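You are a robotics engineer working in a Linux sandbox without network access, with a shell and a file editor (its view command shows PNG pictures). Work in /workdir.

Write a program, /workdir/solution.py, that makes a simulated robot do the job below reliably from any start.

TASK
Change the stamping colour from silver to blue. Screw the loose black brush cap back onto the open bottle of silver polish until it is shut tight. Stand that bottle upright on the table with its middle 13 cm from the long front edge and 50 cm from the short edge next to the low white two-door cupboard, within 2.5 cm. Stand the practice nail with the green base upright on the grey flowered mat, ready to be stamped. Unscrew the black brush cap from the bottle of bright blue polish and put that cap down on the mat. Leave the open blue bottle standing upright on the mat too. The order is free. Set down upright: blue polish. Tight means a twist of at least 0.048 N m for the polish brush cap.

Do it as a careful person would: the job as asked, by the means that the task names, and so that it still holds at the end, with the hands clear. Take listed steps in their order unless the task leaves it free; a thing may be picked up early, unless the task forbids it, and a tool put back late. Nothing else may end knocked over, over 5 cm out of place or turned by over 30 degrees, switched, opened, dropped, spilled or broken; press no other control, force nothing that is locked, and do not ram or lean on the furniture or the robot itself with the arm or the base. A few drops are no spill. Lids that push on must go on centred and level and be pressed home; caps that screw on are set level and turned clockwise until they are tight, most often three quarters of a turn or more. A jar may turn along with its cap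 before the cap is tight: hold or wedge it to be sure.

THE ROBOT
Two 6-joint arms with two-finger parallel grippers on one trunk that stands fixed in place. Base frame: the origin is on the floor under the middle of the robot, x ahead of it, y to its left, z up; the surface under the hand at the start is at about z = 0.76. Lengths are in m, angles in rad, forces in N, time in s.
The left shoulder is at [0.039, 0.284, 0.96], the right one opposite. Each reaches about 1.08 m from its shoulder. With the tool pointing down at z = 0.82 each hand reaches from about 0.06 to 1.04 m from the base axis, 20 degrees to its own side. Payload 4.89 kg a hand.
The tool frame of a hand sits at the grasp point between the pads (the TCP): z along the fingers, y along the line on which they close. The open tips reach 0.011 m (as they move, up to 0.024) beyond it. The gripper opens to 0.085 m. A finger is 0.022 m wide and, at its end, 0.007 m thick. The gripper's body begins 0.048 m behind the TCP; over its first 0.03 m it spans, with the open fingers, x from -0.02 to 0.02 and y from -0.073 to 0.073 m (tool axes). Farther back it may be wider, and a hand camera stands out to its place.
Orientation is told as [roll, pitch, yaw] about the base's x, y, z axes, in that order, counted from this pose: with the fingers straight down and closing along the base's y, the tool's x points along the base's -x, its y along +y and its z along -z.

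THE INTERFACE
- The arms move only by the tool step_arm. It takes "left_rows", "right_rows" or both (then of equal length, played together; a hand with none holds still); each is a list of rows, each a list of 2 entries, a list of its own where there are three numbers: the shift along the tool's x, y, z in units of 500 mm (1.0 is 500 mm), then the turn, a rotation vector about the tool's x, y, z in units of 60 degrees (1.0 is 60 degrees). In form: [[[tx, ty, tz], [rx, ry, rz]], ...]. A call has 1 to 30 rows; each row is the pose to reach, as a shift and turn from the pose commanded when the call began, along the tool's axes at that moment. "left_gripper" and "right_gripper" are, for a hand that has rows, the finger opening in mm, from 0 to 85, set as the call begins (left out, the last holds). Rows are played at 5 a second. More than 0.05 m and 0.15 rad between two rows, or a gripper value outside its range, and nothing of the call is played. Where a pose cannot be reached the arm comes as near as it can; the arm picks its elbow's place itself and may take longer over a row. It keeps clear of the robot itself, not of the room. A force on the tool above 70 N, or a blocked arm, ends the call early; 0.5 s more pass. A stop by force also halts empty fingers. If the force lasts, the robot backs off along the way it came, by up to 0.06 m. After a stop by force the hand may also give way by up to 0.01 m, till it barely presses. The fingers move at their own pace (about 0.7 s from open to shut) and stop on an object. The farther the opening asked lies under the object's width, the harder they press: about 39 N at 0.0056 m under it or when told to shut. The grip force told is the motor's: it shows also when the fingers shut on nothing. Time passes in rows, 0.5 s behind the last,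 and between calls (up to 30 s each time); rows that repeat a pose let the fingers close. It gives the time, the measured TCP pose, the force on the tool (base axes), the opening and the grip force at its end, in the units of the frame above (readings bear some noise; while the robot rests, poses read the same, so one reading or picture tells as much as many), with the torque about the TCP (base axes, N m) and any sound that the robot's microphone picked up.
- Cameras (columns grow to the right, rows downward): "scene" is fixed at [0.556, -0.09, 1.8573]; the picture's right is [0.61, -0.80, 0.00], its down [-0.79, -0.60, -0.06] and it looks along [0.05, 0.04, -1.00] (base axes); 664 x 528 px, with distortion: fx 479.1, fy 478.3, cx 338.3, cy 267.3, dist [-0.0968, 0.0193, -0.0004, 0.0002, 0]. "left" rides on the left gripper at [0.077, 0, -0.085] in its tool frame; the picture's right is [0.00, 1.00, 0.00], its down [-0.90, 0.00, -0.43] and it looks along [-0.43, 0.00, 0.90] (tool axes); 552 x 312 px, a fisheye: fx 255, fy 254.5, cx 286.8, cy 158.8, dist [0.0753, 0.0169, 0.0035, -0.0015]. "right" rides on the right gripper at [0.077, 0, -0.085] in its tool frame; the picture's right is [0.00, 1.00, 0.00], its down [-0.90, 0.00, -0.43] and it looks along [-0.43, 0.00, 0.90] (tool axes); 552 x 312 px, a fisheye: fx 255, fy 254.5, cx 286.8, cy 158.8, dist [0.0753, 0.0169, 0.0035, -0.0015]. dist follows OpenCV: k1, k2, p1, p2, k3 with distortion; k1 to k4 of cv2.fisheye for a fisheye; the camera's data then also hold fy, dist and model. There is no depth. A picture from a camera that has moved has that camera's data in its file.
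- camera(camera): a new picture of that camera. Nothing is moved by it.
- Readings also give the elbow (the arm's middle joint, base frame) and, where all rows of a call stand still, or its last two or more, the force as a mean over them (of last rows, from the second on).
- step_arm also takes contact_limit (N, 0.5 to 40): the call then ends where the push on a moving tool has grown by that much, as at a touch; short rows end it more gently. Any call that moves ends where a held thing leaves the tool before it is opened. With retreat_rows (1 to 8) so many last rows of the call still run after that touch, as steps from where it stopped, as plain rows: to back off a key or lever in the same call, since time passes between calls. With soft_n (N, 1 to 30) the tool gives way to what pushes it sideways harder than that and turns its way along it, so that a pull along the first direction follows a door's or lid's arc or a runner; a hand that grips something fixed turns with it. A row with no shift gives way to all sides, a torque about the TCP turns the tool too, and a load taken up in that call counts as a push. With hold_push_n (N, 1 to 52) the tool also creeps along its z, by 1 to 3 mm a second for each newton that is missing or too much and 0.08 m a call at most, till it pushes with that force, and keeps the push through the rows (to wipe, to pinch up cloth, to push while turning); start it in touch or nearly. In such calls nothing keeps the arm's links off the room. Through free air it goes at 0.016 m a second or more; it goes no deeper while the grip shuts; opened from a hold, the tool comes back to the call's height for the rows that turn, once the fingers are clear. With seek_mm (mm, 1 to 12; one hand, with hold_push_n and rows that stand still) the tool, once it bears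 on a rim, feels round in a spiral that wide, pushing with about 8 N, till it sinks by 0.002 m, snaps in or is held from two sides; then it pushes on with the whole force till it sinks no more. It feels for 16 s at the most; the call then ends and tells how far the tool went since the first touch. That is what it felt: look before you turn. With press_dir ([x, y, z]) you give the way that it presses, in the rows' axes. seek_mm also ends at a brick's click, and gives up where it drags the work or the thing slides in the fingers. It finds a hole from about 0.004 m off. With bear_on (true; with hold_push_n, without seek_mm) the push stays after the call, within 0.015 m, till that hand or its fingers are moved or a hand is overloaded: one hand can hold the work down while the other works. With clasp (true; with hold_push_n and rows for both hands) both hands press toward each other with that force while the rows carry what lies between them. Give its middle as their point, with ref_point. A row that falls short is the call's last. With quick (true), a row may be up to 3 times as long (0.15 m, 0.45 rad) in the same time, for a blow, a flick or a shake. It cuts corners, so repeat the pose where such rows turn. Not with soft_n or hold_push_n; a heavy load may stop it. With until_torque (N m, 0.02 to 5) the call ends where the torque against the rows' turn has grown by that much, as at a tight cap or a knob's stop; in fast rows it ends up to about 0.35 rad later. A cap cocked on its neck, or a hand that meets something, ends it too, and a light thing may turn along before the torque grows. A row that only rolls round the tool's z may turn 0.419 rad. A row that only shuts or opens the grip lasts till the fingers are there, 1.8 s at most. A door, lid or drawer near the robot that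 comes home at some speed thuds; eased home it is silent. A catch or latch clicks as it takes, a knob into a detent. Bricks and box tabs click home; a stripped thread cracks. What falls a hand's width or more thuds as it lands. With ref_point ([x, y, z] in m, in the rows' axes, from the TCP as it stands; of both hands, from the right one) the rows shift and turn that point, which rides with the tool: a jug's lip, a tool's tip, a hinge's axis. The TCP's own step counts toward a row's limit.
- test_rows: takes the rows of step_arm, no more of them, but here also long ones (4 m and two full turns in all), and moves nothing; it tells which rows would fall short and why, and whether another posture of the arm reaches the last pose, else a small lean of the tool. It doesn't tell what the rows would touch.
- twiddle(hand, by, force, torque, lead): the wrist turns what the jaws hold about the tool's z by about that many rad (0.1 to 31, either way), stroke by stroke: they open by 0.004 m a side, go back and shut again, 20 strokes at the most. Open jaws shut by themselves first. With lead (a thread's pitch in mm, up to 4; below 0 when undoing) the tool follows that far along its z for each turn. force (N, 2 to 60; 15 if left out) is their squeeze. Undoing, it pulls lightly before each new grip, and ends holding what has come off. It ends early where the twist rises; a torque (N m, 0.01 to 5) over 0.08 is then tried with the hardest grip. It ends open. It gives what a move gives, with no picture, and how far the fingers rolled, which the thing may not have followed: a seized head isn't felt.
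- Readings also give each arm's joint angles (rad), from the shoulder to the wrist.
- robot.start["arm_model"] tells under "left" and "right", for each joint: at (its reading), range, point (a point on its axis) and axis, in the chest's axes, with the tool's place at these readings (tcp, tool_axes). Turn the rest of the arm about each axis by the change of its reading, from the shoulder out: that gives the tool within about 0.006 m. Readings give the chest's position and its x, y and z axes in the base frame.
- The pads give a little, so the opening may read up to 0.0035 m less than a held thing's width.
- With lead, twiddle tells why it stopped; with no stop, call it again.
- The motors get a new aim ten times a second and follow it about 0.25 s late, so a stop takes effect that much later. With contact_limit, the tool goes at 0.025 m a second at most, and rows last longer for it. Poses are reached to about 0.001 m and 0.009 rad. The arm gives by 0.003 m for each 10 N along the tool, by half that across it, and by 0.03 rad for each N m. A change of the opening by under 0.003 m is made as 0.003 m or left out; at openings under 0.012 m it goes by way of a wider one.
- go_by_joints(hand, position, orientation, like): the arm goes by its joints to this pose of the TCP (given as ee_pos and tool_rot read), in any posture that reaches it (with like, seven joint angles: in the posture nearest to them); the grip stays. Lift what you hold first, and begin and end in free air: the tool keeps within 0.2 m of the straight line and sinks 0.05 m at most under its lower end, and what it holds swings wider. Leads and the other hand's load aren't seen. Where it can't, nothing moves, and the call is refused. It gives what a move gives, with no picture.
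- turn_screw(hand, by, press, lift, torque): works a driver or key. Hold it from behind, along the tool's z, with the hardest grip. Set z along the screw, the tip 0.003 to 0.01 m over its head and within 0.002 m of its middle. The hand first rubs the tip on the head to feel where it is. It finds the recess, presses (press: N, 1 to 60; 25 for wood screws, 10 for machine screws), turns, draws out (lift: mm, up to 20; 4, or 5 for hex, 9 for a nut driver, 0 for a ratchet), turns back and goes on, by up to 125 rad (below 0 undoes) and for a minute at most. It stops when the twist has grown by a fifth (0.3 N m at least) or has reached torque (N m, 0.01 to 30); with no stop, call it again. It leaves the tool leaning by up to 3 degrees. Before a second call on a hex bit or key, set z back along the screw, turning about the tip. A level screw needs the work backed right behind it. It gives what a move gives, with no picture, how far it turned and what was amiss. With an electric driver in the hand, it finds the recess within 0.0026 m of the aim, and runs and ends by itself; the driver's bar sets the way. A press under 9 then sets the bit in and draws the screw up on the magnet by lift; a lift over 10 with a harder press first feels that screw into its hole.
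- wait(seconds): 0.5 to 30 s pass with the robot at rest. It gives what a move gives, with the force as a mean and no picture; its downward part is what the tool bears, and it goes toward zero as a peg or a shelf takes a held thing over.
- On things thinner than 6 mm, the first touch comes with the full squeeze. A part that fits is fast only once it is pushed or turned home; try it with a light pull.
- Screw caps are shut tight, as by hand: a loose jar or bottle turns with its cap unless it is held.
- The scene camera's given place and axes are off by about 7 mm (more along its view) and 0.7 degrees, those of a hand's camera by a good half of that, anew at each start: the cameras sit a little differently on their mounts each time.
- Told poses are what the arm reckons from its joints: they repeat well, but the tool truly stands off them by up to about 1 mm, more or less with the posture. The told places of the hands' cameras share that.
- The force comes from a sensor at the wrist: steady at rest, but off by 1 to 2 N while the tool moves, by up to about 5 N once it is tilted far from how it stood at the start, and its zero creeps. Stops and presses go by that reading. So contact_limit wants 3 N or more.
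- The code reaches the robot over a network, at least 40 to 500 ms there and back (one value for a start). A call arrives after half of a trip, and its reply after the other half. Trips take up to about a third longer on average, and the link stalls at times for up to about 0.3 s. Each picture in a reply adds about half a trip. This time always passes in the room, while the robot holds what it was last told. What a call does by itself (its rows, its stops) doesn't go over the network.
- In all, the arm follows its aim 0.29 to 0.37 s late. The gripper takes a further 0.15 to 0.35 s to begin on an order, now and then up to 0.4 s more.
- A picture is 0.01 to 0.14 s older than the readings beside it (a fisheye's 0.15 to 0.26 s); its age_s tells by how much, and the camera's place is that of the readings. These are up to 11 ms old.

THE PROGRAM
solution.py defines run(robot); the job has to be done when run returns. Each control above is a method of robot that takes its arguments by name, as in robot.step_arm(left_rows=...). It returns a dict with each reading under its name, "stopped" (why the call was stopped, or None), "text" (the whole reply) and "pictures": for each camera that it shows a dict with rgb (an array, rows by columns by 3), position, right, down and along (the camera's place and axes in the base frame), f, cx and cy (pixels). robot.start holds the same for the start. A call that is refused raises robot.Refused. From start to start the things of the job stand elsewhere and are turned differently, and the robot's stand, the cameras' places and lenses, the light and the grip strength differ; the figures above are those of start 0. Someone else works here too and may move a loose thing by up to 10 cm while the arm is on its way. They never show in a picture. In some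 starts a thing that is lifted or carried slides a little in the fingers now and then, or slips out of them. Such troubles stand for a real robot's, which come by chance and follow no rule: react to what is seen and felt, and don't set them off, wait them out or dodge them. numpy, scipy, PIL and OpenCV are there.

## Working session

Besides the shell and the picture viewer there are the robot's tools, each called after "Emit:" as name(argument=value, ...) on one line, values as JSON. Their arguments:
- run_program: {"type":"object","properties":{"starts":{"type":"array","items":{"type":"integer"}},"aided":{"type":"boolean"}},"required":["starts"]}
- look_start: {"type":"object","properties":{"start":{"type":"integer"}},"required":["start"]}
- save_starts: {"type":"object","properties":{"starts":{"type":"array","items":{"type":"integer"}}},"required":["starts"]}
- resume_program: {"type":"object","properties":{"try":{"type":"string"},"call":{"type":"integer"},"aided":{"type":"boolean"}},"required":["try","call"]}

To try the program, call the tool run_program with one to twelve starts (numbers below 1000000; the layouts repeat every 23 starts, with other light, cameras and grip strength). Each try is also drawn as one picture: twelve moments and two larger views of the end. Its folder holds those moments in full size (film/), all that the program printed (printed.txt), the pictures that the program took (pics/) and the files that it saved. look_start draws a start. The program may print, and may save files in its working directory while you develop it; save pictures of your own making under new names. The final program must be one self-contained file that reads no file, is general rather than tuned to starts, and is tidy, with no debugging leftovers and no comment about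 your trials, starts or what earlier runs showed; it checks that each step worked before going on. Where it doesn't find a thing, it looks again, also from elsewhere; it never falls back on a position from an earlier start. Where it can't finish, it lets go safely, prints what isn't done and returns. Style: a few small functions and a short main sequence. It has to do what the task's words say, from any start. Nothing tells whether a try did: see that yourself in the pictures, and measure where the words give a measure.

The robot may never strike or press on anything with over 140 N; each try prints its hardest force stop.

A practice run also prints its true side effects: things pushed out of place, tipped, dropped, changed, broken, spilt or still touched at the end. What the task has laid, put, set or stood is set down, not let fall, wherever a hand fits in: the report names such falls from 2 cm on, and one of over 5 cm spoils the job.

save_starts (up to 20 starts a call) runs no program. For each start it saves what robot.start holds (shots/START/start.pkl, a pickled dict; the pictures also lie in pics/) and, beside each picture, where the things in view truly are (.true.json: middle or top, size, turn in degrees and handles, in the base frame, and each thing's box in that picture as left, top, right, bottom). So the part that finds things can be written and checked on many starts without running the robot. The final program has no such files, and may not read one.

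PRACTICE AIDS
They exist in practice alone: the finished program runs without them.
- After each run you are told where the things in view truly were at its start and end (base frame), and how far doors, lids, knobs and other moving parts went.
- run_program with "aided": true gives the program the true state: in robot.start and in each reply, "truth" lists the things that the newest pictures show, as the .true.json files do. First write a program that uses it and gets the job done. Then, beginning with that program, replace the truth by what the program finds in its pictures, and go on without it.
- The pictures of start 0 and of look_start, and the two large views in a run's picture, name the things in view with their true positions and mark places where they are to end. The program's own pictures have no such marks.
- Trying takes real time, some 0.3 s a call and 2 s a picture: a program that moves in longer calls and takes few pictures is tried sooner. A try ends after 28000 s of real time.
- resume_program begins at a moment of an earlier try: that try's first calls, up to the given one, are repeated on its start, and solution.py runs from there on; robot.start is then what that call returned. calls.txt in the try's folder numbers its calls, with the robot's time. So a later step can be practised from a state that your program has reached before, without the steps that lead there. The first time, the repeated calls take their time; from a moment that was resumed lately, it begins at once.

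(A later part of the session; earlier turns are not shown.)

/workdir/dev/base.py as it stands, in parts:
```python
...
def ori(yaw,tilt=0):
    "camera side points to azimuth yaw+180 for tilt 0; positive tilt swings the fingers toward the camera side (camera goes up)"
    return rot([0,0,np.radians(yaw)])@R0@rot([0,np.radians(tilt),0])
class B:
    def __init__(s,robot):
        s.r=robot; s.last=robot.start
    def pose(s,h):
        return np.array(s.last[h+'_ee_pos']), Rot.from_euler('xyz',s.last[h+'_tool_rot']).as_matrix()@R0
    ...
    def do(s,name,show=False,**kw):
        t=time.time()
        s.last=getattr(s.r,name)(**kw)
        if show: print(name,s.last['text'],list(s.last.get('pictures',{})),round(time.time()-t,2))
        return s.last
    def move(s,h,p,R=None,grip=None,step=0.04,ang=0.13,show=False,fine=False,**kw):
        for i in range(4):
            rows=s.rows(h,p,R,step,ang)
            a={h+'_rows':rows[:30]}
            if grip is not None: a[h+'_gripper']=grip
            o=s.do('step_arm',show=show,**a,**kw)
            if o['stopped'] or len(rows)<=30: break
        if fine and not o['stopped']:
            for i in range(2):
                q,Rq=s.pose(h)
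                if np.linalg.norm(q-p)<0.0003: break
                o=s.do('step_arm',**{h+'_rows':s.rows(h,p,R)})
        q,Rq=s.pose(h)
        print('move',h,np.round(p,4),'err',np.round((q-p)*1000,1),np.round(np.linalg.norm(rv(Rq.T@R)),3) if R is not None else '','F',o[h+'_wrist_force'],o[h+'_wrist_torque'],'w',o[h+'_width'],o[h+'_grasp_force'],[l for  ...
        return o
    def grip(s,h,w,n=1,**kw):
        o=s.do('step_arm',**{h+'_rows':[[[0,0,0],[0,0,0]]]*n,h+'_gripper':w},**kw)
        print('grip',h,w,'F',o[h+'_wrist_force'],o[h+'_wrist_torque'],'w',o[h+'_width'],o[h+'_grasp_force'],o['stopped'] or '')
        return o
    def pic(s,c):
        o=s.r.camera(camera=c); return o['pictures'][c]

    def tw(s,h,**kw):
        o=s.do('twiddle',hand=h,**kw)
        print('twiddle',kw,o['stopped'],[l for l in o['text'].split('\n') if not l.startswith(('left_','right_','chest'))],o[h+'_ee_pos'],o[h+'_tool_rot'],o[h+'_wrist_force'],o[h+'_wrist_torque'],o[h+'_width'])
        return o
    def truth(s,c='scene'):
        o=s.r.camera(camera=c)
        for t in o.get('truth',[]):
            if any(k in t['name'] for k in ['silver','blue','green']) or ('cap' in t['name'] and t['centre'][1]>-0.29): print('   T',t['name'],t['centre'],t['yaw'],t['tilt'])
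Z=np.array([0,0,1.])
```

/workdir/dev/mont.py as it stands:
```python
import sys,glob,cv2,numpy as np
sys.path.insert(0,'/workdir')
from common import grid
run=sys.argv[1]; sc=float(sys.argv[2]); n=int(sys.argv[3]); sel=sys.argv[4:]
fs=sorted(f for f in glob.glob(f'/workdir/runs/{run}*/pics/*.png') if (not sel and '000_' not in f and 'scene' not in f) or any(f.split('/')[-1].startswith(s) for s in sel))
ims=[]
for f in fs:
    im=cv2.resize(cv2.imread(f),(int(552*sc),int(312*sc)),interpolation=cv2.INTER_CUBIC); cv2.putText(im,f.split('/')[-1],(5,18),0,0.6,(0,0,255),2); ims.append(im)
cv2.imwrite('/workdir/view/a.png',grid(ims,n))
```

View /workdir/view/a.png

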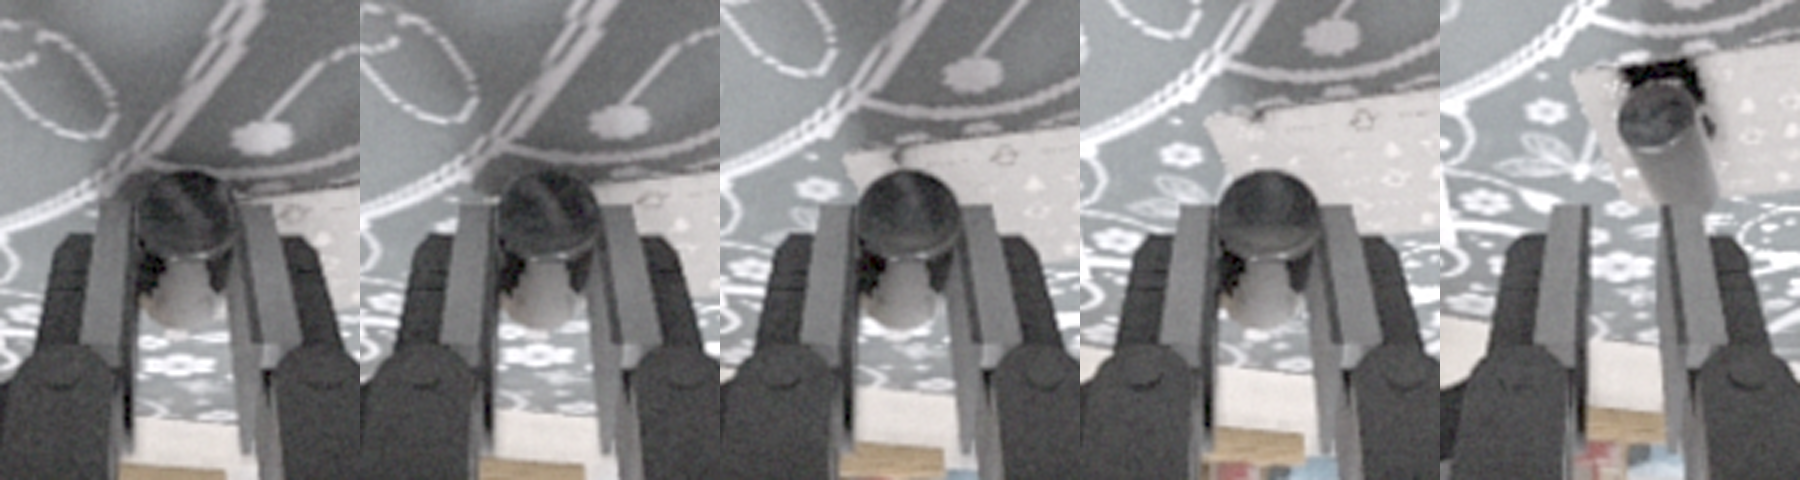

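```bash
cd /workdir; cat > dev/e2.py <<'EOF'
def run(robot):
    b=B(robot); h='right'
    S=np.array([0.531,-0.203,0.76]); W=np.array([0.585,-0.05,0.76])
    b.move(h,S+0.12*Z,ori(0),grip=55); b.truth()
    b.move(h,S+0.032*Z,ori(0),fine=True)
    b.grip(h,25)
    b.move(h,S+0.04*Z,ori(0))
    b.move(h,W+0.04*Z,ori(-20),step=0.02,fine=True)
    b.move(h,W+0.030*Z,ori(-20),step=0.001,contact_limit=3)
    b.grip(h,50)
    b.move(h,W+0.15*Z,ori(-20))
    C=np.array([0.881,-0.069,0.770]); R=ori(23,-30); a=np.array([np.cos(0.4),np.sin(0.4),0])
    tip=C-0.001*a; tip[2]=0.761+0.001+0.011*0.5
    P=tip-0.024*R[:,2]
    b.move(h,P+0.08*Z,R,grip=35)
    Rh=ori(70,68); H=W+0.019*Z-0.012*Rh[:,2]
    b.move('left',W+[0.04,0.12,0.15],Rh,grip=60)
    b.move('left',H+[0.025,0.07,0.005],Rh,fine=True)
    b.move(h,P+0.02*Z,R,fine=True)
    b.move(h,P,R,step=0.004,contact_limit=4)
    b.grip(h,12)
    p,Rp=b.pose(h); print('inhand',Rp.T@(C-p),Rp.T@a)
    inh=Rp.T@(C-p)
    b.move(h,P+0.05*Z,R)
    Ri=ori(-20,60)
    b.move(h,W+[0.12,-0.04,0.14],ori(0,0))
    b.move(h,W+0.097*Z-Ri@inh,Ri,fine=True); b.pic(h); b.pic('left'); b.truth()
    b.move('left',H,Rh,step=0.02,fine=True)
    b.grip('left',24); b.pic('left');b.pic(h)
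EOF
cat dev/base.py dev/e2.py > solution.py
```

```text
(no output)
```

Emit:
run_program(starts=[23], aided=true)

```text
start 23: the program ran to its end; ended at 46 s after 36 calls; force stops 0; side effects: silver polish is still touched; silver polish/cap is still touched; picture: runs/006_start23/film.png
truly, at the start (base frame, m): silver stamping polish middle [0.531, -0.203, 0.783], turned -151.0 degrees; table front strip top [0.605, -0.05, 0.76], turned -90.0 degrees; practice nail on the green stand middle [0.915, 0.208, 0.777], turned -90.0 degrees; flowered work mat middle [0.898, -0.05, 0.761], turned -90.0 degrees; blue stamping polish middle [0.65, -0.2, 0.783], turned -90.0 degrees; polish brush cap middle [0.65, -0.2, 0.798], turned -90.0 degrees; polish brush cap middle [0.815, -0.365, 0.798], turned -101.0 degrees; white stamping polish middle [0.815, -0.365, 0.783], turned -101.0 degrees; sticky roll middle [0.69, 0.399, 0.783], turned to -0.0 degrees (shut 0.0, open 360.0); polish brush cap middle [0.875, -0.31, 0.798], turned -87.0 degrees; polish brush cap middle [0.82, -0.43, 0.798], turned -59.0 degrees; practice nail on the white stand middle [0.79, 0.12, 0.778], turned -95.0 degrees; practice nail on the pink stand middle [0.8, 0.205, 0.777], turned -86.0 degrees; black stamping polish middle [0.875, -0.31, 0.783], turned -87.0 degrees; practice nail on the grey stand middle [0.783, 0.065, 0.778], turned -78.0 degrees; practice nail on the yellow stand middle [0.805, 0.265, 0.777], turned -68.0 degrees
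truly, at the end (base frame, m): silver stamping polish middle [0.585, -0.05, 0.783], turned -170.0 degrees; table front strip top [0.605, -0.05, 0.76], turned -90.0 degrees; practice nail on the green stand middle [0.915, 0.208, 0.777], turned -90.0 degrees; flowered work mat middle [0.898, -0.05, 0.761], turned -90.0 degrees; blue stamping polish middle [0.65, -0.2, 0.783], turned -90.0 degrees; polish brush cap middle [0.586, -0.05, 0.848], turned 160.0 degrees; polish brush cap middle [0.65, -0.2, 0.798], turned -90.0 degrees; practice nail on the grey stand middle [0.783, 0.065, 0.778], turned -78.0 degrees; practice nail on the white stand middle [0.79, 0.12, 0.778], turned -95.0 degrees; penguin stamping plate middle [0.889, -0.038, 0.762], turned 126.0 degrees; practice nail on the black stand middle [0.85, 0.125, 0.778], turned -104.0 degrees; practice nail on the pink stand middle [0.8, 0.205, 0.777], turned -86.0 degrees; scraper card middle [0.899, -0.139, 0.762], turned -93.0 degrees; jelly stamper middle [0.92, 0.115, 0.784], turned -90.0 degrees; practice nail on the yellow stand middle [0.805, 0.265, 0.777], turned -68.0 degrees; polish brush cap middle [0.875, -0.31, 0.798], turned -87.0 degrees
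truly, parts that move: sticky roll turns from 0 (shut) to 360 (open) degrees: -0 at the start, -0 to -0 on the way, -0 at the end
ap [0.65, -0.2, 0.798] -90.0 0
move right [ 0.531 -0.203  0.792] err [-0.2  0.3 -0.6] 0.009 F [-0.7, 0.0, 0.5] [-0.01, -0.1, 0.01] w 0.0552 0.0 []
grip right 25 F [-0.5, 0.1, 0.5] [-0.04, -0.06, 0.01] w 0.0279 18.6 
move right [ 0.531 -0.203  0.8  ] err [0.9 0.4 0. ] 0.007 F [-0.1, 0.4, -0.6] [-0.06, -0.01, -0.02] w 0.0279 18.3 []
move right [ 0.585 -0.05   0.8  ] err [-0.1 -0.6  0.4] 0.007 F [-0.6, 0.5, -0.4] [-0.09, -0.09, 0.0] w 0.0279 18.2 []
move right [ 0.585 -0.05   0.79 ] err [-0.1  0.5  1.7] 0.005 F [-0.5, 1.4, 0.3] [-0.18, -0.04, 0.01] w 0.0279 18.4 ["stopped in row 11 (right hand): the force on the tool changed by as much as was asked; the commanded pose now lies on the row's line, as far along as the tool got"]
grip right 50 F [-0.6, 1.2, 0.0] [-0.18, -0.08, 0.02] w 0.0504 0.1 
move right [ 0.585 -0.05   0.91 ] err [-0.6 -0.8 -0.1] 0.009 F [-0.1, 0.9, -0.5] [-0.13, -0.01, -0.01] w 0.0504 0.1 []
move right [ 0.869  -0.0741  0.8683] err [-0.2  0.7 -1.5] 0.005 F [1.0, 1.8, -0.6] [-0.21, 0.13, -0.09] w 0.0353 0.1 []
move left [0.625 0.07  0.91 ] err [ 0.5  0.3 -0.2] 0.002 F [-1.9, -0.1, 0.8] [0.09, -0.18, 0.23] w 0.0605 0.0 []
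move left [0.6138 0.0305 0.7885] err [-0.1 -0.6  0.3] 0.001 F [-1.7, -0.4, 0.8] [0.1, -0.17, 0.21] w 0.0605 0.1 []
move right [ 0.869  -0.0741  0.8083] err [-0.7  0.1  0.1] 0.003 F [0.7, 1.6, -0.6] [-0.19, 0.09, -0.07] w 0.0353 0.0 []
move right [ 0.869  -0.0741  0.7883] err [ 0.8  0.2 -0.5] 0.003 F [0.8, 2.1, -0.5] [-0.24, 0.09, -0.13] w 0.0353 0.1 []
grip right 12 F [0.6, 2.1, -0.7] [-0.23, 0.05, -0.14] w 0.0155 20.0 
inhand [-1.86582481e-03 -6.46626954e-06  2.15355208e-02] [-0.86532005 -0.00400241  0.50120375]
move right [ 0.869  -0.0741  0.8383] err [-0.3  0.1  0.3] 0.006 F [0.6, 1.8, -1.1] [-0.18, 0.03, -0.09] w 0.0155 20.8 []
move right [ 0.705 -0.09   0.9  ] err [-0.3 -0.6  0.3] 0.007 F [-0.2, 0.5, -0.2] [-0.07, -0.01, 0.0] w 0.0155 20.4 []
move right [ 0.6017 -0.0561  0.8694] err [0.  0.1 0. ] 0.004 F [-3.3, 1.3, 1.9] [-0.11, -0.39, -0.09] w 0.0155 20.2 []
   T silver stamping polish [0.585, -0.05, 0.783] -171.0 0
   T practice nail on the green stand [0.915, 0.208, 0.777] -90.0 0
   T blue stamping polish [0.65, -0.2, 0.783] -90.0 0
   T polish brush cap [0.586, -0.05, 0.848] 160.0 4
   T polish brush cap [0.65, -0.2, 0.798] -90.0 0
move left [ 0.5888 -0.0395  0.7835] err [-0.   0.2  0. ] 0.001 F [-1.9, -0.3, 0.7] [0.12, -0.17, 0.22] w 0.0605 0.1 []
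grip left 24 F [-1.8, -0.1, 1.1] [0.15, -0.18, 0.19] w 0.0279 18.5
```

```bash
cd /workdir; r=$(ls runs | tail -1); python3 dev/mont.py $r 1.6 2; tail -1 runs/$r/calls.txt; grep inhand runs/$r/printed.txt
```

```text
36 45.9 s camera
inhand [-1.86582481e-03 -6.46626954e-06  2.15355208e-02] [-0.86532005 -0.00400241  0.50120375]
```

View /workdir/view/a.png

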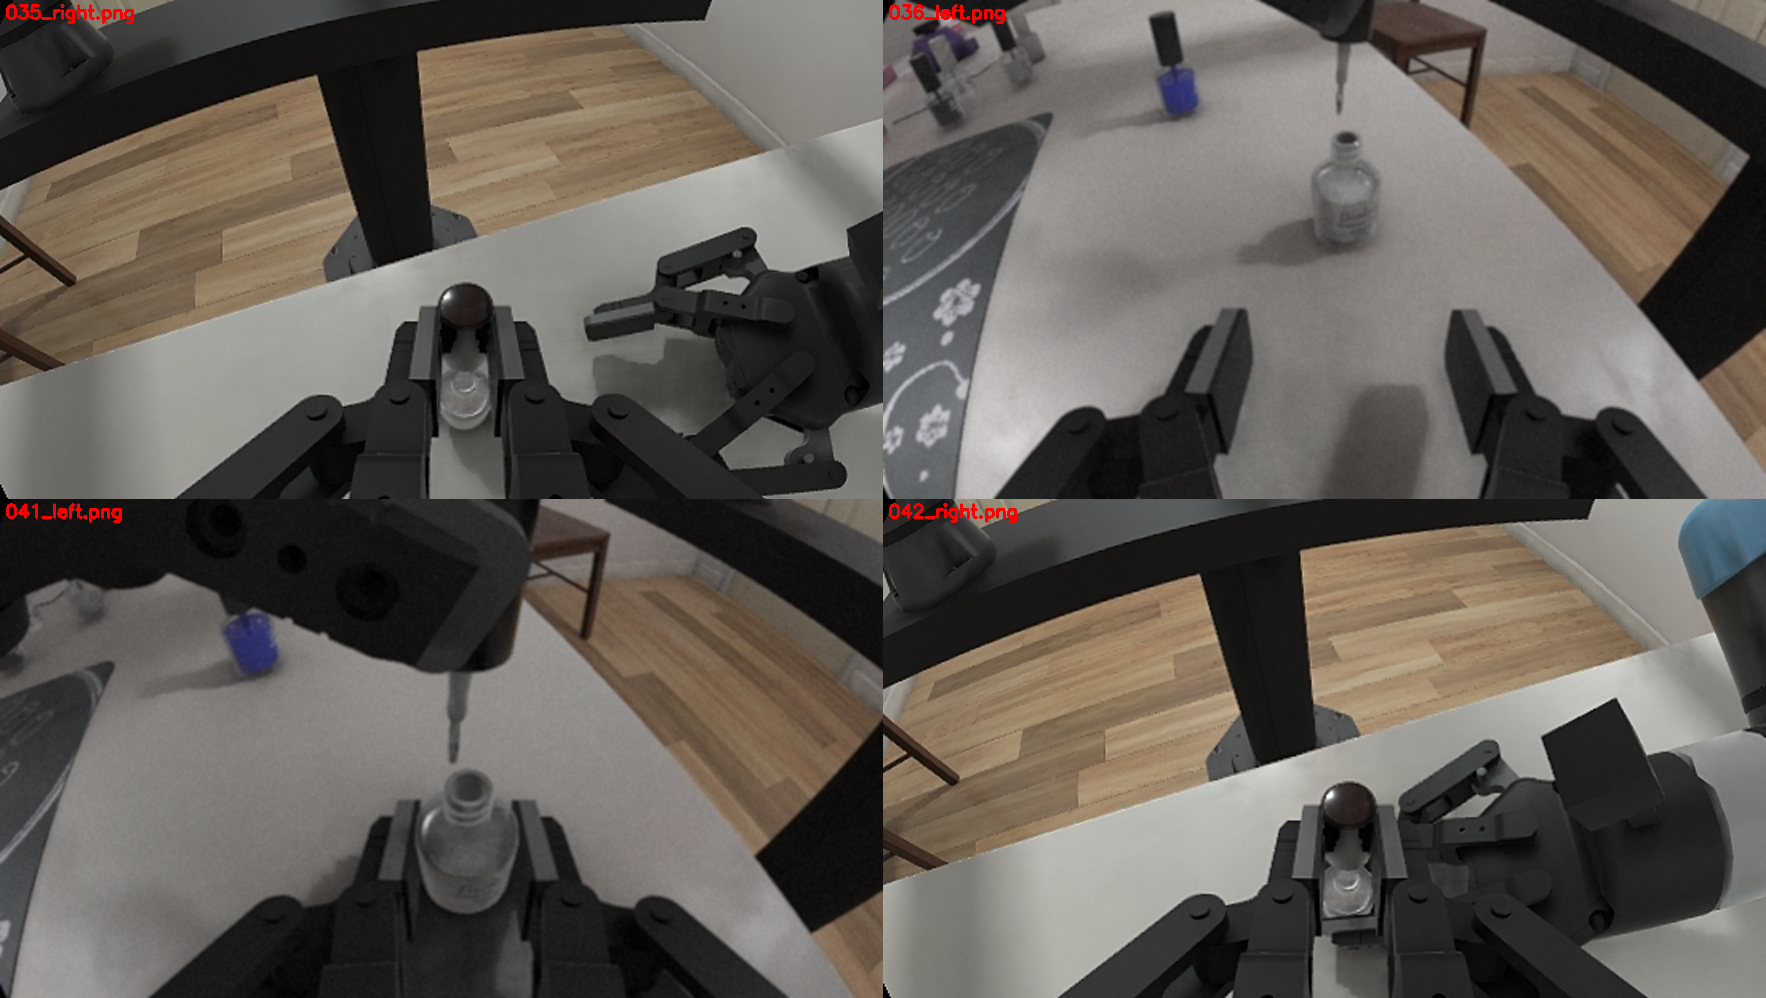

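```bash
cd /workdir; python3 - <<'EOF'
s=open('dev/base.py').read()
s=s.replace("[l for l in o['text'].split('\\n') if not l.startswith(('left_','right_','chest','time','left joints','right joints'))]","[l.replace('the force on the tool changed by as much as was asked; the commanded pose now lies on the row\\'s line, as far along as the tool got','TOUCH') for l in o['text'].split('\\n') if not l.startswith(('left_','right_','chest','time','left joints','right joints'))]")
s=s.replace("        q,Rq=s.pose(h)\n        print(","        q,Rq=s.pose(h)\n        if s.v: print(").replace("s.r=robot;","s.r=robot; s.v=True;")
open('dev/base.py','w').write(s)
EOF
cat > dev/e3.py <<'EOF'
def run(robot):
    b=B(robot); h='right'; b.last=robot.wait(seconds=0.5)
    p,R=b.pose(h)
    f=np.array([-np.cos(np.radians(-20)),-np.sin(np.radians(-20)),0]); s=np.cross(Z,f)
    for dx,dy in [(-2,0),(-1,0),(0,0),(1,0),(3,0),(5,0),(6.5,0),(8,0),(3,1.5),(3,3),(3,4.5),(3,-1.5),(3,-3),(3,-4.5)]:
        q=p+(f*dx+s*dy)/1000
        b.v=False
        b.move(h,q-0.008*Z,R,fine=True)
        o=b.move(h,q-0.030*Z,R,step=0.002,contact_limit=3)
        print(dx,dy,'depth',np.round((b.pose(h)[0]-q)*1000,1),o['right_wrist_force'],o['left_wrist_force'],bool(o['stopped']))
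        b.move(h,q-0.006*Z,R)
    b.truth(); b.pic('left')
EOF
cat dev/base.py dev/e3.py > solution.py
```

```text
(no output)
```

Emit:
resume_program(try="006_start23", call=36, aided=true)

```text
start 23: the program ran to its end; ended at 126 s after 71 calls; force stops 0; side effects: silver polish is still touched; silver polish/cap is still touched; picture: runs/007_start23/film.png
truly, at the start (base frame, m): silver stamping polish middle [0.531, -0.203, 0.783], turned -151.0 degrees; table front strip top [0.605, -0.05, 0.76], turned -90.0 degrees; practice nail on the green stand middle [0.915, 0.208, 0.777], turned -90.0 degrees; flowered work mat middle [0.898, -0.05, 0.761], turned -90.0 degrees; blue stamping polish middle [0.65, -0.2, 0.783], turned -90.0 degrees; polish brush cap middle [0.65, -0.2, 0.798], turned -90.0 degrees; polish brush cap middle [0.815, -0.365, 0.798], turned -101.0 degrees; white stamping polish middle [0.815, -0.365, 0.783], turned -101.0 degrees; sticky roll middle [0.69, 0.399, 0.783], turned to -0.0 degrees (shut 0.0, open 360.0); polish brush cap middle [0.875, -0.31, 0.798], turned -87.0 degrees; polish brush cap middle [0.82, -0.43, 0.798], turned -59.0 degrees; practice nail on the white stand middle [0.79, 0.12, 0.778], turned -95.0 degrees; practice nail on the pink stand middle [0.8, 0.205, 0.777], turned -86.0 degrees; black stamping polish middle [0.875, -0.31, 0.783], turned -87.0 degrees; practice nail on the grey stand middle [0.783, 0.065, 0.778], turned -78.0 degrees; practice nail on the yellow stand middle [0.805, 0.265, 0.777], turned -68.0 degrees
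truly, at the end (base frame, m): silver stamping polish middle [0.585, -0.049, 0.784], turned -170.0 degrees; table front strip top [0.605, -0.05, 0.76], turned -90.0 degrees; practice nail on the green stand middle [0.915, 0.208, 0.777], turned -90.0 degrees; flowered work mat middle [0.898, -0.05, 0.761], turned -90.0 degrees; blue stamping polish middle [0.65, -0.2, 0.783], turned -90.0 degrees; polish brush cap middle [0.586, -0.046, 0.841], turned 160.0 degrees; polish brush cap middle [0.65, -0.2, 0.798], turned -90.0 degrees; practice nail on the grey stand middle [0.783, 0.065, 0.778], turned -78.0 degrees; practice nail on the white stand middle [0.79, 0.12, 0.778], turned -95.0 degrees; penguin stamping plate middle [0.889, -0.038, 0.762], turned 126.0 degrees; practice nail on the black stand middle [0.85, 0.125, 0.778], turned -104.0 degrees; practice nail on the pink stand middle [0.8, 0.205, 0.777], turned -86.0 degrees; scraper card middle [0.899, -0.139, 0.762], turned -93.0 degrees; jelly stamper middle [0.92, 0.115, 0.784], turned -90.0 degrees; practice nail on the yellow stand middle [0.805, 0.265, 0.777], turned -68.0 degrees; polish brush cap middle [0.875, -0.31, 0.798], turned -87.0 degrees
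truly, parts that move: sticky roll turns from 0 (shut) to 360 (open) degrees: -0 at the start, -0 to -0 on the way, -0 at the end
-2 0 depth [ -0.4   0.1 -10.8] [-3.7, 1.7, 3.0] [-1.5, -0.5, 1.0] True
-1 0 depth [ -0.6   0.2 -10.9] [-4.5, 1.5, 3.4] [-1.3, -0.6, 1.0] True
0 0 depth [  0.1   0.5 -11.1] [-3.8, 1.4, 3.4] [-1.7, -0.2, 1.0] True
1 0 depth [ -0.3   0.2 -29.9] [-3.0, 0.8, 1.1] [-1.8, -0.2, 0.8] False
3 0 depth [ -0.5  -0.3 -30.1] [-3.0, 1.6, 1.7] [-1.5, -0.4, 0.8] False
5 0 depth [ -0.2  -0.3 -30.2] [-1.5, 1.2, 2.2] [-3.0, 0.2, 1.2] False
6.5 0 depth [  0.4  -0.8 -21.9] [-2.4, 1.6, 1.3] [-2.6, -0.3, 1.0] True
8 0 depth [  0.8   0.7 -29.1] [-2.0, 0.0, 1.8] [-3.2, 0.5, 0.9] False
3 1.5 depth [ -0.9   0.9 -10.8] [-4.2, 2.1, 1.9] [-1.0, -1.2, 0.6] True
3 3 depth [  0.   -0.1 -10.3] [-3.9, 1.5, 3.3] [-1.9, -0.3, 0.7] True
3 4.5 depth [  0.8  -0.9 -20.3] [-3.5, 0.8, 0.8] [-1.8, 0.6, 0.5] True
3 -1.5 depth [ -0.5   0.6 -10.9] [-3.8, 1.1, 2.7] [-1.5, -0.2, 0.5] True
3 -3 depth [ -0.   -0.2 -10.7] [-3.7, 1.6, 3.2] [-1.8, -0.2, 0.6] True
3 -4.5 depth [  0.5   0.4 -10.5] [-3.3, 1.5, 3.5] [-1.8, -0.3, 0.5] True
   T silver stamping polish [0.585, -0.049, 0.784] -170.0 0
   T practice nail on the green stand [0.915, 0.208, 0.777] -90.0 0
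   T blue stamping polish [0.65, -0.2, 0.783] -90.0 0
   T polish brush cap [0.586, -0.046, 0.841] 160.0 7
   T polish brush cap [0.65, -0.2, 0.798] -90.0 0
```

```bash
cd /workdir; cat > dev/e3.py <<'EOF'
def run(robot):
    b=B(robot); h='right'; b.last=robot.wait(seconds=0.5)
    p,R=b.pose(h); W=np.array([0.585,-0.05,0.76])
    f=np.array([-np.cos(np.radians(-20)),-np.sin(np.radians(-20)),0]); s=np.cross(Z,f)
    tip=W+0.0575*Z-0.0028*f; inh=R.T@(tip-p)
    R=ori(-20,64)
    q=W+0.0575*Z-R@inh
    b.move(h,q-0.008*Z,R,fine=True); b.pic('left'); b.truth()
    b.move(h,q-0.030*Z,R,step=0.002,contact_limit=3); b.pic('left')
    b.move(h,q-0.055*Z,R,step=0.001,contact_limit=4); b.pic('left'); b.truth()
    b.grip(h,30); b.pic('left'); b.truth()
    p,R=b.pose(h)
    b.move(h,p-0.05*R[:,2]+0.02*Z,R); b.pic('left'); b.pic(h)
    b.move(h,W+0.14*Z,ori(70),grip=26)
    b.move(h,W+0.105*Z,ori(70),fine=True); b.pic('left'); b.pic(h)
    b.move(h,W+0.075*Z,ori(70),step=0.004,contact_limit=4); b.pic('left'); b.pic(h); b.truth()
    print(robot.test_rows(right_rows=[[[0,0,0],[0,0,0.3*k]] for k in range(1,8)])['text'])
    print(robot.test_rows(right_rows=[[[0,0,0],[0,0,-0.3*k]] for k in range(1,8)])['text'])
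EOF
cat dev/base.py dev/e3.py > solution.py
```

```text
(no output)
```

Emit:
resume_program(try="006_start23", call=36, aided=true)

```text
start 23: the program ran to its end; ended at 70 s after 29 calls; force stops 0; side effects: silver polish is still touched; silver polish/cap is still touched; picture: runs/008_start23/film.png
truly, at the start (base frame, m): silver stamping polish middle [0.531, -0.203, 0.783], turned -151.0 degrees; table front strip top [0.605, -0.05, 0.76], turned -90.0 degrees; practice nail on the green stand middle [0.915, 0.208, 0.777], turned -90.0 degrees; flowered work mat middle [0.898, -0.05, 0.761], turned -90.0 degrees; blue stamping polish middle [0.65, -0.2, 0.783], turned -90.0 degrees; polish brush cap middle [0.65, -0.2, 0.798], turned -90.0 degrees; polish brush cap middle [0.815, -0.365, 0.798], turned -101.0 degrees; white stamping polish middle [0.815, -0.365, 0.783], turned -101.0 degrees; sticky roll middle [0.69, 0.399, 0.783], turned to -0.0 degrees (shut 0.0, open 360.0); polish brush cap middle [0.875, -0.31, 0.798], turned -87.0 degrees; polish brush cap middle [0.82, -0.43, 0.798], turned -59.0 degrees; practice nail on the white stand middle [0.79, 0.12, 0.778], turned -95.0 degrees; practice nail on the pink stand middle [0.8, 0.205, 0.777], turned -86.0 degrees; black stamping polish middle [0.875, -0.31, 0.783], turned -87.0 degrees; practice nail on the grey stand middle [0.783, 0.065, 0.778], turned -78.0 degrees; practice nail on the yellow stand middle [0.805, 0.265, 0.777], turned -68.0 degrees
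truly, at the end (base frame, m): silver stamping polish middle [0.585, -0.05, 0.783], turned -170.0 degrees; table front strip top [0.605, -0.05, 0.76], turned -90.0 degrees; practice nail on the green stand middle [0.915, 0.208, 0.777], turned -90.0 degrees; flowered work mat middle [0.898, -0.05, 0.761], turned -90.0 degrees; blue stamping polish middle [0.65, -0.2, 0.783], turned -90.0 degrees; polish brush cap middle [0.587, -0.05, 0.807], turned 154.0 degrees; polish brush cap middle [0.65, -0.2, 0.798], turned -90.0 degrees; practice nail on the grey stand middle [0.783, 0.065, 0.778], turned -78.0 degrees; practice nail on the white stand middle [0.79, 0.12, 0.778], turned -95.0 degrees; penguin stamping plate middle [0.889, -0.038, 0.762], turned 126.0 degrees; practice nail on the black stand middle [0.85, 0.125, 0.778], turned -104.0 degrees; practice nail on the pink stand middle [0.8, 0.205, 0.777], turned -86.0 degrees; scraper card middle [0.899, -0.139, 0.762], turned -93.0 degrees; jelly stamper middle [0.92, 0.115, 0.784], turned -90.0 degrees; practice nail on the yellow stand middle [0.805, 0.265, 0.777], turned -68.0 degrees; paper towel middle [0.952, -0.154, 0.762], its own corners [[0.89, -0.11, 0.762], [0.931, -0.228, 0.762], [1.015, -0.199, 0.762], [0.974, -0.081, 0.762]], 100% lying open
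truly, parts that move: sticky roll turns from 0 (shut) to 360 (open) degrees: -0 at the start, -0 to -0 on the way, -0 at the end
move right [ 0.6026 -0.0563  0.8604] err [0.5 0.4 0.7] 0.008 F [-3.6, 1.6, 1.6] [-0.09, -0.35, -0.05] w 0.0155 20.6 []
   T silver stamping polish [0.585, -0.05, 0.783] -170.0 0
   T practice nail on the green stand [0.915, 0.208, 0.777] -90.0 0
   T polish brush cap [0.586, -0.05, 0.841] 160.0 1
   T polish brush cap [0.65, -0.2, 0.798] -90.0 0
move right [ 0.6026 -0.0563  0.8384] err [-0.1 -0.2 -0.7] 0.005 F [-3.5, 2.0, 1.4] [-0.12, -0.33, 0.0] w 0.0155 20.5 []
move right [ 0.6026 -0.0563  0.8134] err [ 0.5 -0.  15.8] 0.005 F [-3.8, 1.5, 3.0] [-0.12, -0.42, -0.1] w 0.0155 20.0 ['stopped in row 12 (right hand): TOUCH']
   T silver stamping polish [0.585, -0.05, 0.783] -170.0 0
   T practice nail on the green stand [0.915, 0.208, 0.777] -90.0 0
   T blue stamping polish [0.65, -0.2, 0.783] -90.0 0
   T polish brush cap [0.586, -0.05, 0.809] 160.0 0
   T polish brush cap [0.65, -0.2, 0.798] -90.0 0
grip right 30 F [-4.1, 1.6, 2.1] [-0.13, -0.45, -0.09] w 0.0304 0.1 
   T silver stamping polish [0.585, -0.05, 0.783] -170.0 0
   T practice nail on the green stand [0.915, 0.208, 0.777] -90.0 0
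   T blue stamping polish [0.65, -0.2, 0.783] -90.0 0
   T polish brush cap [0.587, -0.05, 0.807] 154.0 22
   T polish brush cap [0.65, -0.2, 0.798] -90.0 0
move right [ 0.6453 -0.0718  0.8711] err [-0.4 -0.1  0.1] 0.004 F [-3.4, 1.9, 1.7] [-0.1, -0.35, 0.0] w 0.03 0.0 []
move right [ 0.585 -0.05   0.9  ] err [ 0.1 -0.2  0.5] 0.007 F [-0.1, 0.4, 0.0] [-0.08, 0.0, -0.03] w 0.026 0.1 []
move right [ 0.585 -0.05   0.865] err [-0.3 -0.6  0.2] 0.007 F [-0.7, 0.3, 0.1] [-0.05, -0.09, -0.01] w 0.026 0.0 []
move right [ 0.585 -0.05   0.835] err [ 0.  -0.8 22.4] 0.004 F [-0.9, 0.6, 0.0] [-0.09, -0.12, 0.0] w 0.0265 0.0 ['stopped in row 4 (right hand): TOUCH']
   T silver stamping polish [0.585, -0.05, 0.783] -170.0 0
   T practice nail on the green stand [0.915, 0.208, 0.777] -90.0 0
   T blue stamping polish [0.65, -0.2, 0.783] -90.0 0
   T polish brush cap [0.587, -0.05, 0.807] 154.0 23
   T polish brush cap [0.65, -0.2, 0.798] -90.0 0
every row is in reach
every row is in reach
```

```bash
cd /workdir; r=$(ls runs | tail -1); python3 dev/mont.py $r 1.0 3; tail -1 runs/$r/calls.txt; cat runs/$r/printed.txt | grep -v -e green -e '0.65, -0.2' | head -8
```

```text
65 70.0 s test_rows
move right [ 0.6026 -0.0563  0.8604] err [0.5 0.4 0.7] 0.008 F [-3.6, 1.6, 1.6] [-0.09, -0.35, -0.05] w 0.0155 20.6 []
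   T silver stamping polish [0.585, -0.05, 0.783] -170.0 0
   T polish brush cap [0.586, -0.05, 0.841] 160.0 1
move right [ 0.6026 -0.0563  0.8384] err [-0.1 -0.2 -0.7] 0.005 F [-3.5, 2.0, 1.4] [-0.12, -0.33, 0.0] w 0.0155 20.5 []
move right [ 0.6026 -0.0563  0.8134] err [ 0.5 -0.  15.8] 0.005 F [-3.8, 1.5, 3.0] [-0.12, -0.42, -0.1] w 0.0155 20.0 ['stopped in row 12 (right hand): TOUCH']
   T silver stamping polish [0.585, -0.05, 0.783] -170.0 0
   T polish brush cap [0.586, -0.05, 0.809] 160.0 0
grip right 30 F [-4.1, 1.6, 2.1] [-0.13, -0.45, -0.09] w 0.0304 0.1 
```

View /workdir/view/a.png

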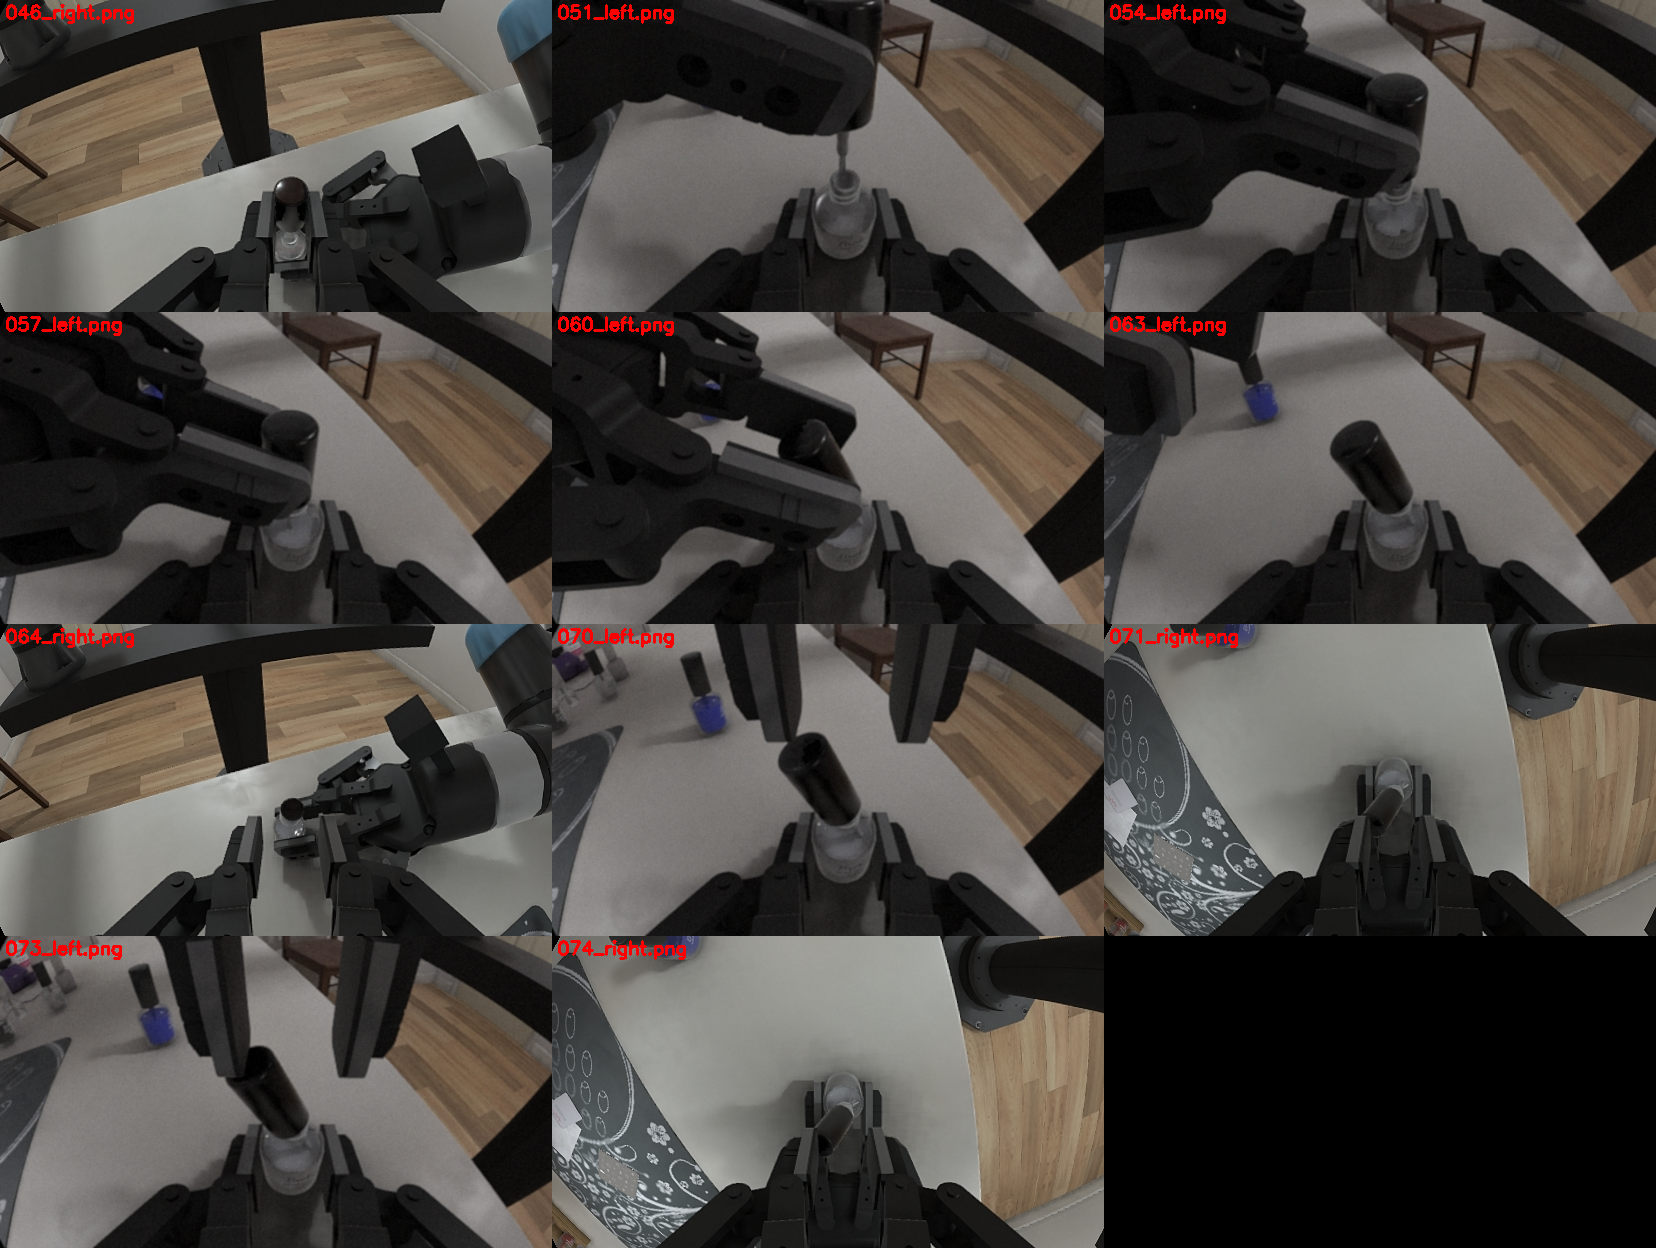

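```bash
cd /workdir; sed -n '37,52p' runs/008_start23/calls.txt | tr '\n' ';'; cat > dev/e3.py <<'EOF'
def run(robot):
    b=B(robot); h='right'; b.last=robot.wait(seconds=0.5)
    p,R=b.pose(h); W=np.array([0.585,-0.05,0.76])
    f=np.array([-np.cos(np.radians(-20)),-np.sin(np.radians(-20)),0]); s=np.cross(Z,f)
    print(p)
    for dx,dy in [(0,0),(0.5,0),(1,0),(1.5,0),(2,0),(1,0.7),(1,-0.7),(1,1.4),(1,-1.4),(0,1),(0,-1),(-1,0)]:
        q=p+(f*dx+s*dy)/1000
        b.v=False
        b.move(h,q+0.003*Z,R,fine=True)
        o=b.move(h,q-0.012*Z,R,step=0.001,contact_limit=4)
        e=(b.pose(h)[0]-p)*1000
        print(dx,dy,'at',np.round([e@f,e@s,e[2]],1),o['right_wrist_force'],o['left_wrist_force'],bool(o['stopped']))
        b.move(h,q+0.003*Z,R)
    b.truth(); b.v=True
    b.move(h,p,R)
    o=b.do('step_arm',right_rows=[[[0,0,0],[0,0,0]]]*3,hold_push_n=8,seek_mm=3,press_dir=list(R.T@-Z),show=True)
    b.truth()
    b.grip(h,30); b.pic('left'); b.truth()
EOF
sed -i "s/if any(k in t\['name'\] for k in \['silver','blue','green'\]) or ('cap' in t\['name'\] and t\['centre'\]\[1\]>-0.29)/if any(k in t['name'] for k in ['silver','blue','green','cap']) and t['centre'][1]>-0.29 and t['centre'] not in ([0.65,-0.2,0.798],[0.65,-0.2,0.783],[0.915,0.208,0.777])/" dev/base.py
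cat dev/base.py dev/e3.py > solution.py
```

```text
37 47.1 s wait;38 48.1 s step_arm;39 49.0 s step_arm;40 50.0 s step_arm;41 50.2 s camera;42 50.4 s camera;43 53.6 s step_arm;44 53.7 s camera;45 56.9 s step_arm;46 57.0 s camera;47 57.2 s camera;48 58.6 s step_arm;49 58.8 s camera;50 59.0 s camera;51 60.2 s step_arm;52 60.3 s camera;
```

Emit:
resume_program(try="008_start23", call=45, aided=true)

```text
start 23: the program ran to its end; ended at 134 s after 66 calls; force stops 0; side effects: silver polish is still touched; picture: runs/009_start23/film.png
truly, at the start (base frame, m): silver stamping polish middle [0.531, -0.203, 0.783], turned -151.0 degrees; table front strip top [0.605, -0.05, 0.76], turned -90.0 degrees; practice nail on the green stand middle [0.915, 0.208, 0.777], turned -90.0 degrees; flowered work mat middle [0.898, -0.05, 0.761], turned -90.0 degrees; blue stamping polish middle [0.65, -0.2, 0.783], turned -90.0 degrees; polish brush cap middle [0.65, -0.2, 0.798], turned -90.0 degrees; polish brush cap middle [0.815, -0.365, 0.798], turned -101.0 degrees; white stamping polish middle [0.815, -0.365, 0.783], turned -101.0 degrees; sticky roll middle [0.69, 0.399, 0.783], turned to -0.0 degrees (shut 0.0, open 360.0); polish brush cap middle [0.875, -0.31, 0.798], turned -87.0 degrees; polish brush cap middle [0.82, -0.43, 0.798], turned -59.0 degrees; practice nail on the white stand middle [0.79, 0.12, 0.778], turned -95.0 degrees; practice nail on the pink stand middle [0.8, 0.205, 0.777], turned -86.0 degrees; black stamping polish middle [0.875, -0.31, 0.783], turned -87.0 degrees; practice nail on the grey stand middle [0.783, 0.065, 0.778], turned -78.0 degrees; practice nail on the yellow stand middle [0.805, 0.265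, 0.777], turned -68.0 degrees
truly, at the end (base frame, m): silver stamping polish middle [0.585, -0.049, 0.784], turned -170.0 degrees; table front strip top [0.605, -0.05, 0.76], turned -90.0 degrees; practice nail on the green stand middle [0.915, 0.208, 0.777], turned -90.0 degrees; flowered work mat middle [0.898, -0.05, 0.761], turned -90.0 degrees; blue stamping polish middle [0.65, -0.2, 0.783], turned -90.0 degrees; polish brush cap middle [0.585, -0.049, 0.802], turned 160.0 degrees; polish brush cap middle [0.65, -0.2, 0.798], turned -90.0 degrees; practice nail on the grey stand middle [0.783, 0.065, 0.778], turned -78.0 degrees; practice nail on the white stand middle [0.79, 0.12, 0.778], turned -95.0 degrees; penguin stamping plate middle [0.889, -0.038, 0.762], turned 126.0 degrees; practice nail on the black stand middle [0.85, 0.125, 0.778], turned -104.0 degrees; scraper card middle [0.899, -0.139, 0.762], turned -93.0 degrees; practice nail on the pink stand middle [0.8, 0.205, 0.777], turned -86.0 degrees; jelly stamper middle [0.92, 0.115, 0.784], turned -90.0 degrees; paper towel middle [0.952, -0.154, 0.762], its own corners [[0.89, -0.11, 0.762], [0.931, -0.228, 0.762], [1.015, -0.199, 0.762], [0.974, -0.081, 0.762]], 100% lying open; polish brush cap middle [0.875, -0.31, 0.798], turned -87.0 degrees
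truly, parts that move: sticky roll turns from 0 (shut) to 360 (open) degrees: -0 at the start, -0 to -0 on the way, -0 at the end
[ 0.603  -0.0562  0.8292]
0 0 at [-0.2  0.2 -0.3] [-3.3, 1.9, 2.8] [-1.7, -0.4, 0.7] True
0.5 0 at [ 0.2 -0.7  0. ] [-3.5, 1.6, 2.1] [-1.8, -0.6, 0.7] True
1 0 at [ 0.9  0.7 -0.5] [-3.7, 1.9, 1.4] [-1.6, -0.5, 0.7] True
1.5 0 at [ 1.5  0.1 -6.6] [-3.9, 1.8, 2.5] [-1.9, -0.3, 0.7] True
2 0 at [ 2.3  0.4 -0.2] [-3.7, 1.8, 2.6] [-1.7, -0.6, 0.7] True
1 0.7 at [ 0.6  1.2 -0.1] [-3.2, 1.4, 2.6] [-2.0, -0.4, 0.7] True
1 -0.7 at [ 0.7 -0.7 -0.1] [-3.8, 1.7, 2.1] [-1.5, -0.2, 0.9] True
1 1.4 at [0.7 1.5 0.1] [-3.3, 1.2, 3.4] [-1.5, -0.4, 0.9] True
1 -1.4 at [ 0.8 -1.6  0. ] [-3.8, 1.9, 3.0] [-1.6, -0.1, 1.1] True
0 1 at [ 0.3  0.5 -0.3] [-2.9, 1.7, 2.3] [-2.0, -0.5, 1.0] True
0 -1 at [ 0.  -1.2 -0.2] [-3.4, 1.8, 2.9] [-2.0, -0.6, 0.9] True
-1 0 at [-1.1 -0.3  0. ] [-3.8, 1.5, 2.4] [-1.5, -0.6, 0.8] True
   T silver stamping polish [0.585, -0.05, 0.784] -170.0 0
   T polish brush cap [0.587, -0.05, 0.812] 160.0 0
move right [ 0.603  -0.0562  0.8292] err [-0.1  0.1  0. ] 0.007 F [-4.3, 1.9, 2.8] [-0.12, -0.4, -0.04] w 0.0155 20.1 []
step_arm time: 131.6
left_ee_pos: [0.5887, -0.0384, 0.7835]
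left_tool_rot: [0.007, 1.188, 1.23]
left_wrist_force: [-2.8, 0.4, 1.8]
left_mean force: [-1.19, 0.18, 0.14]
left_wrist_torque: [0.11, -0.2, 0.27]
left_width: 0.0279
left_grasp_force: 17.9
left_joint angles: [0.182, 0.869, 0.0, 1.667, 2.149, 0.415, 1.152]
left_elbow: [0.3779, 0.354, 1.234]
right_ee_pos: [0.602, -0.0553, 0.8225]
right_tool_rot: [-0.002, 1.122, -0.339]
right_wrist_force: [-3.9, 1.3, 2.8]
right_mean force: [-4.04, 1.19, 8.04]
right_wrist_torque: [-0.11, -0.32, -0.03]
right_width: 0.0155
right_grasp_force: 20.2
right_joint angles: [0.206, 1.093, 0.0, 0.846, 0.88, 1.087, 0.257]
right_elbow: [0.4279, -0.336, 1.156]
right joints allow a turn about the tool's z of: [2.793, -3.316]
the right tool went since the first touch: [-0.001, 0.0011, -0.0064]
chest position: [0.0, -0.0, 0.9599]
chest axes: [[1.0, 0.0, 0.0001], [0.0, 1.0, 0.0], [-0.0001, 0.0, 1.0]]
stopped in row 3 (right hand): it sank and bears again, or is held from two sides; the commanded pose is now the measured one [] 12.4
   T silver stamping polish [0.585, -0.049, 0.784] -170.0 0
   T polish brush cap [0.585, -0.049, 0.802] 160.0 0
grip right 30 F [-3.6, 1.6, 2.0] [-0.12, -0.39, -0.05] w 0.0304 0.0 
   T silver stamping polish [0.585, -0.049, 0.784] -170.0 0
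   T polish brush cap [0.585, -0.049, 0.802] 160.0 0
```

```bash
cd /workdir; tail -2 runs/009_start23/calls.txt; cat > dev/e3.py <<'EOF'
def run(robot):
    b=B(robot); h='right'; b.last=robot.wait(seconds=0.5)
    W=np.array([0.5852,-0.049,0.76])
    p,R=b.pose(h)
    b.move(h,p-0.05*R[:,2]+0.02*Z,R); b.pic('left')
    b.move(h,W+0.14*Z,ori(70),grip=26)
    b.move(h,W+0.105*Z,ori(70),fine=True)
    b.move(h,W+0.076*Z,ori(70),step=0.004,contact_limit=4); b.truth()
    b.tw(h,by=3,force=15,lead=2.5,torque=0.07); b.truth(); b.pic('left')
    b.tw(h,by=12,force=15,lead=2.5,torque=0.07); b.truth(); b.pic('left')
    b.tw(h,by=3,force=15,lead=2.5,torque=0.07); b.truth(); b.pic('left')
EOF
cat dev/base.py dev/e3.py > solution.py
```

```text
110 133.3 s camera
111 133.5 s camera
```

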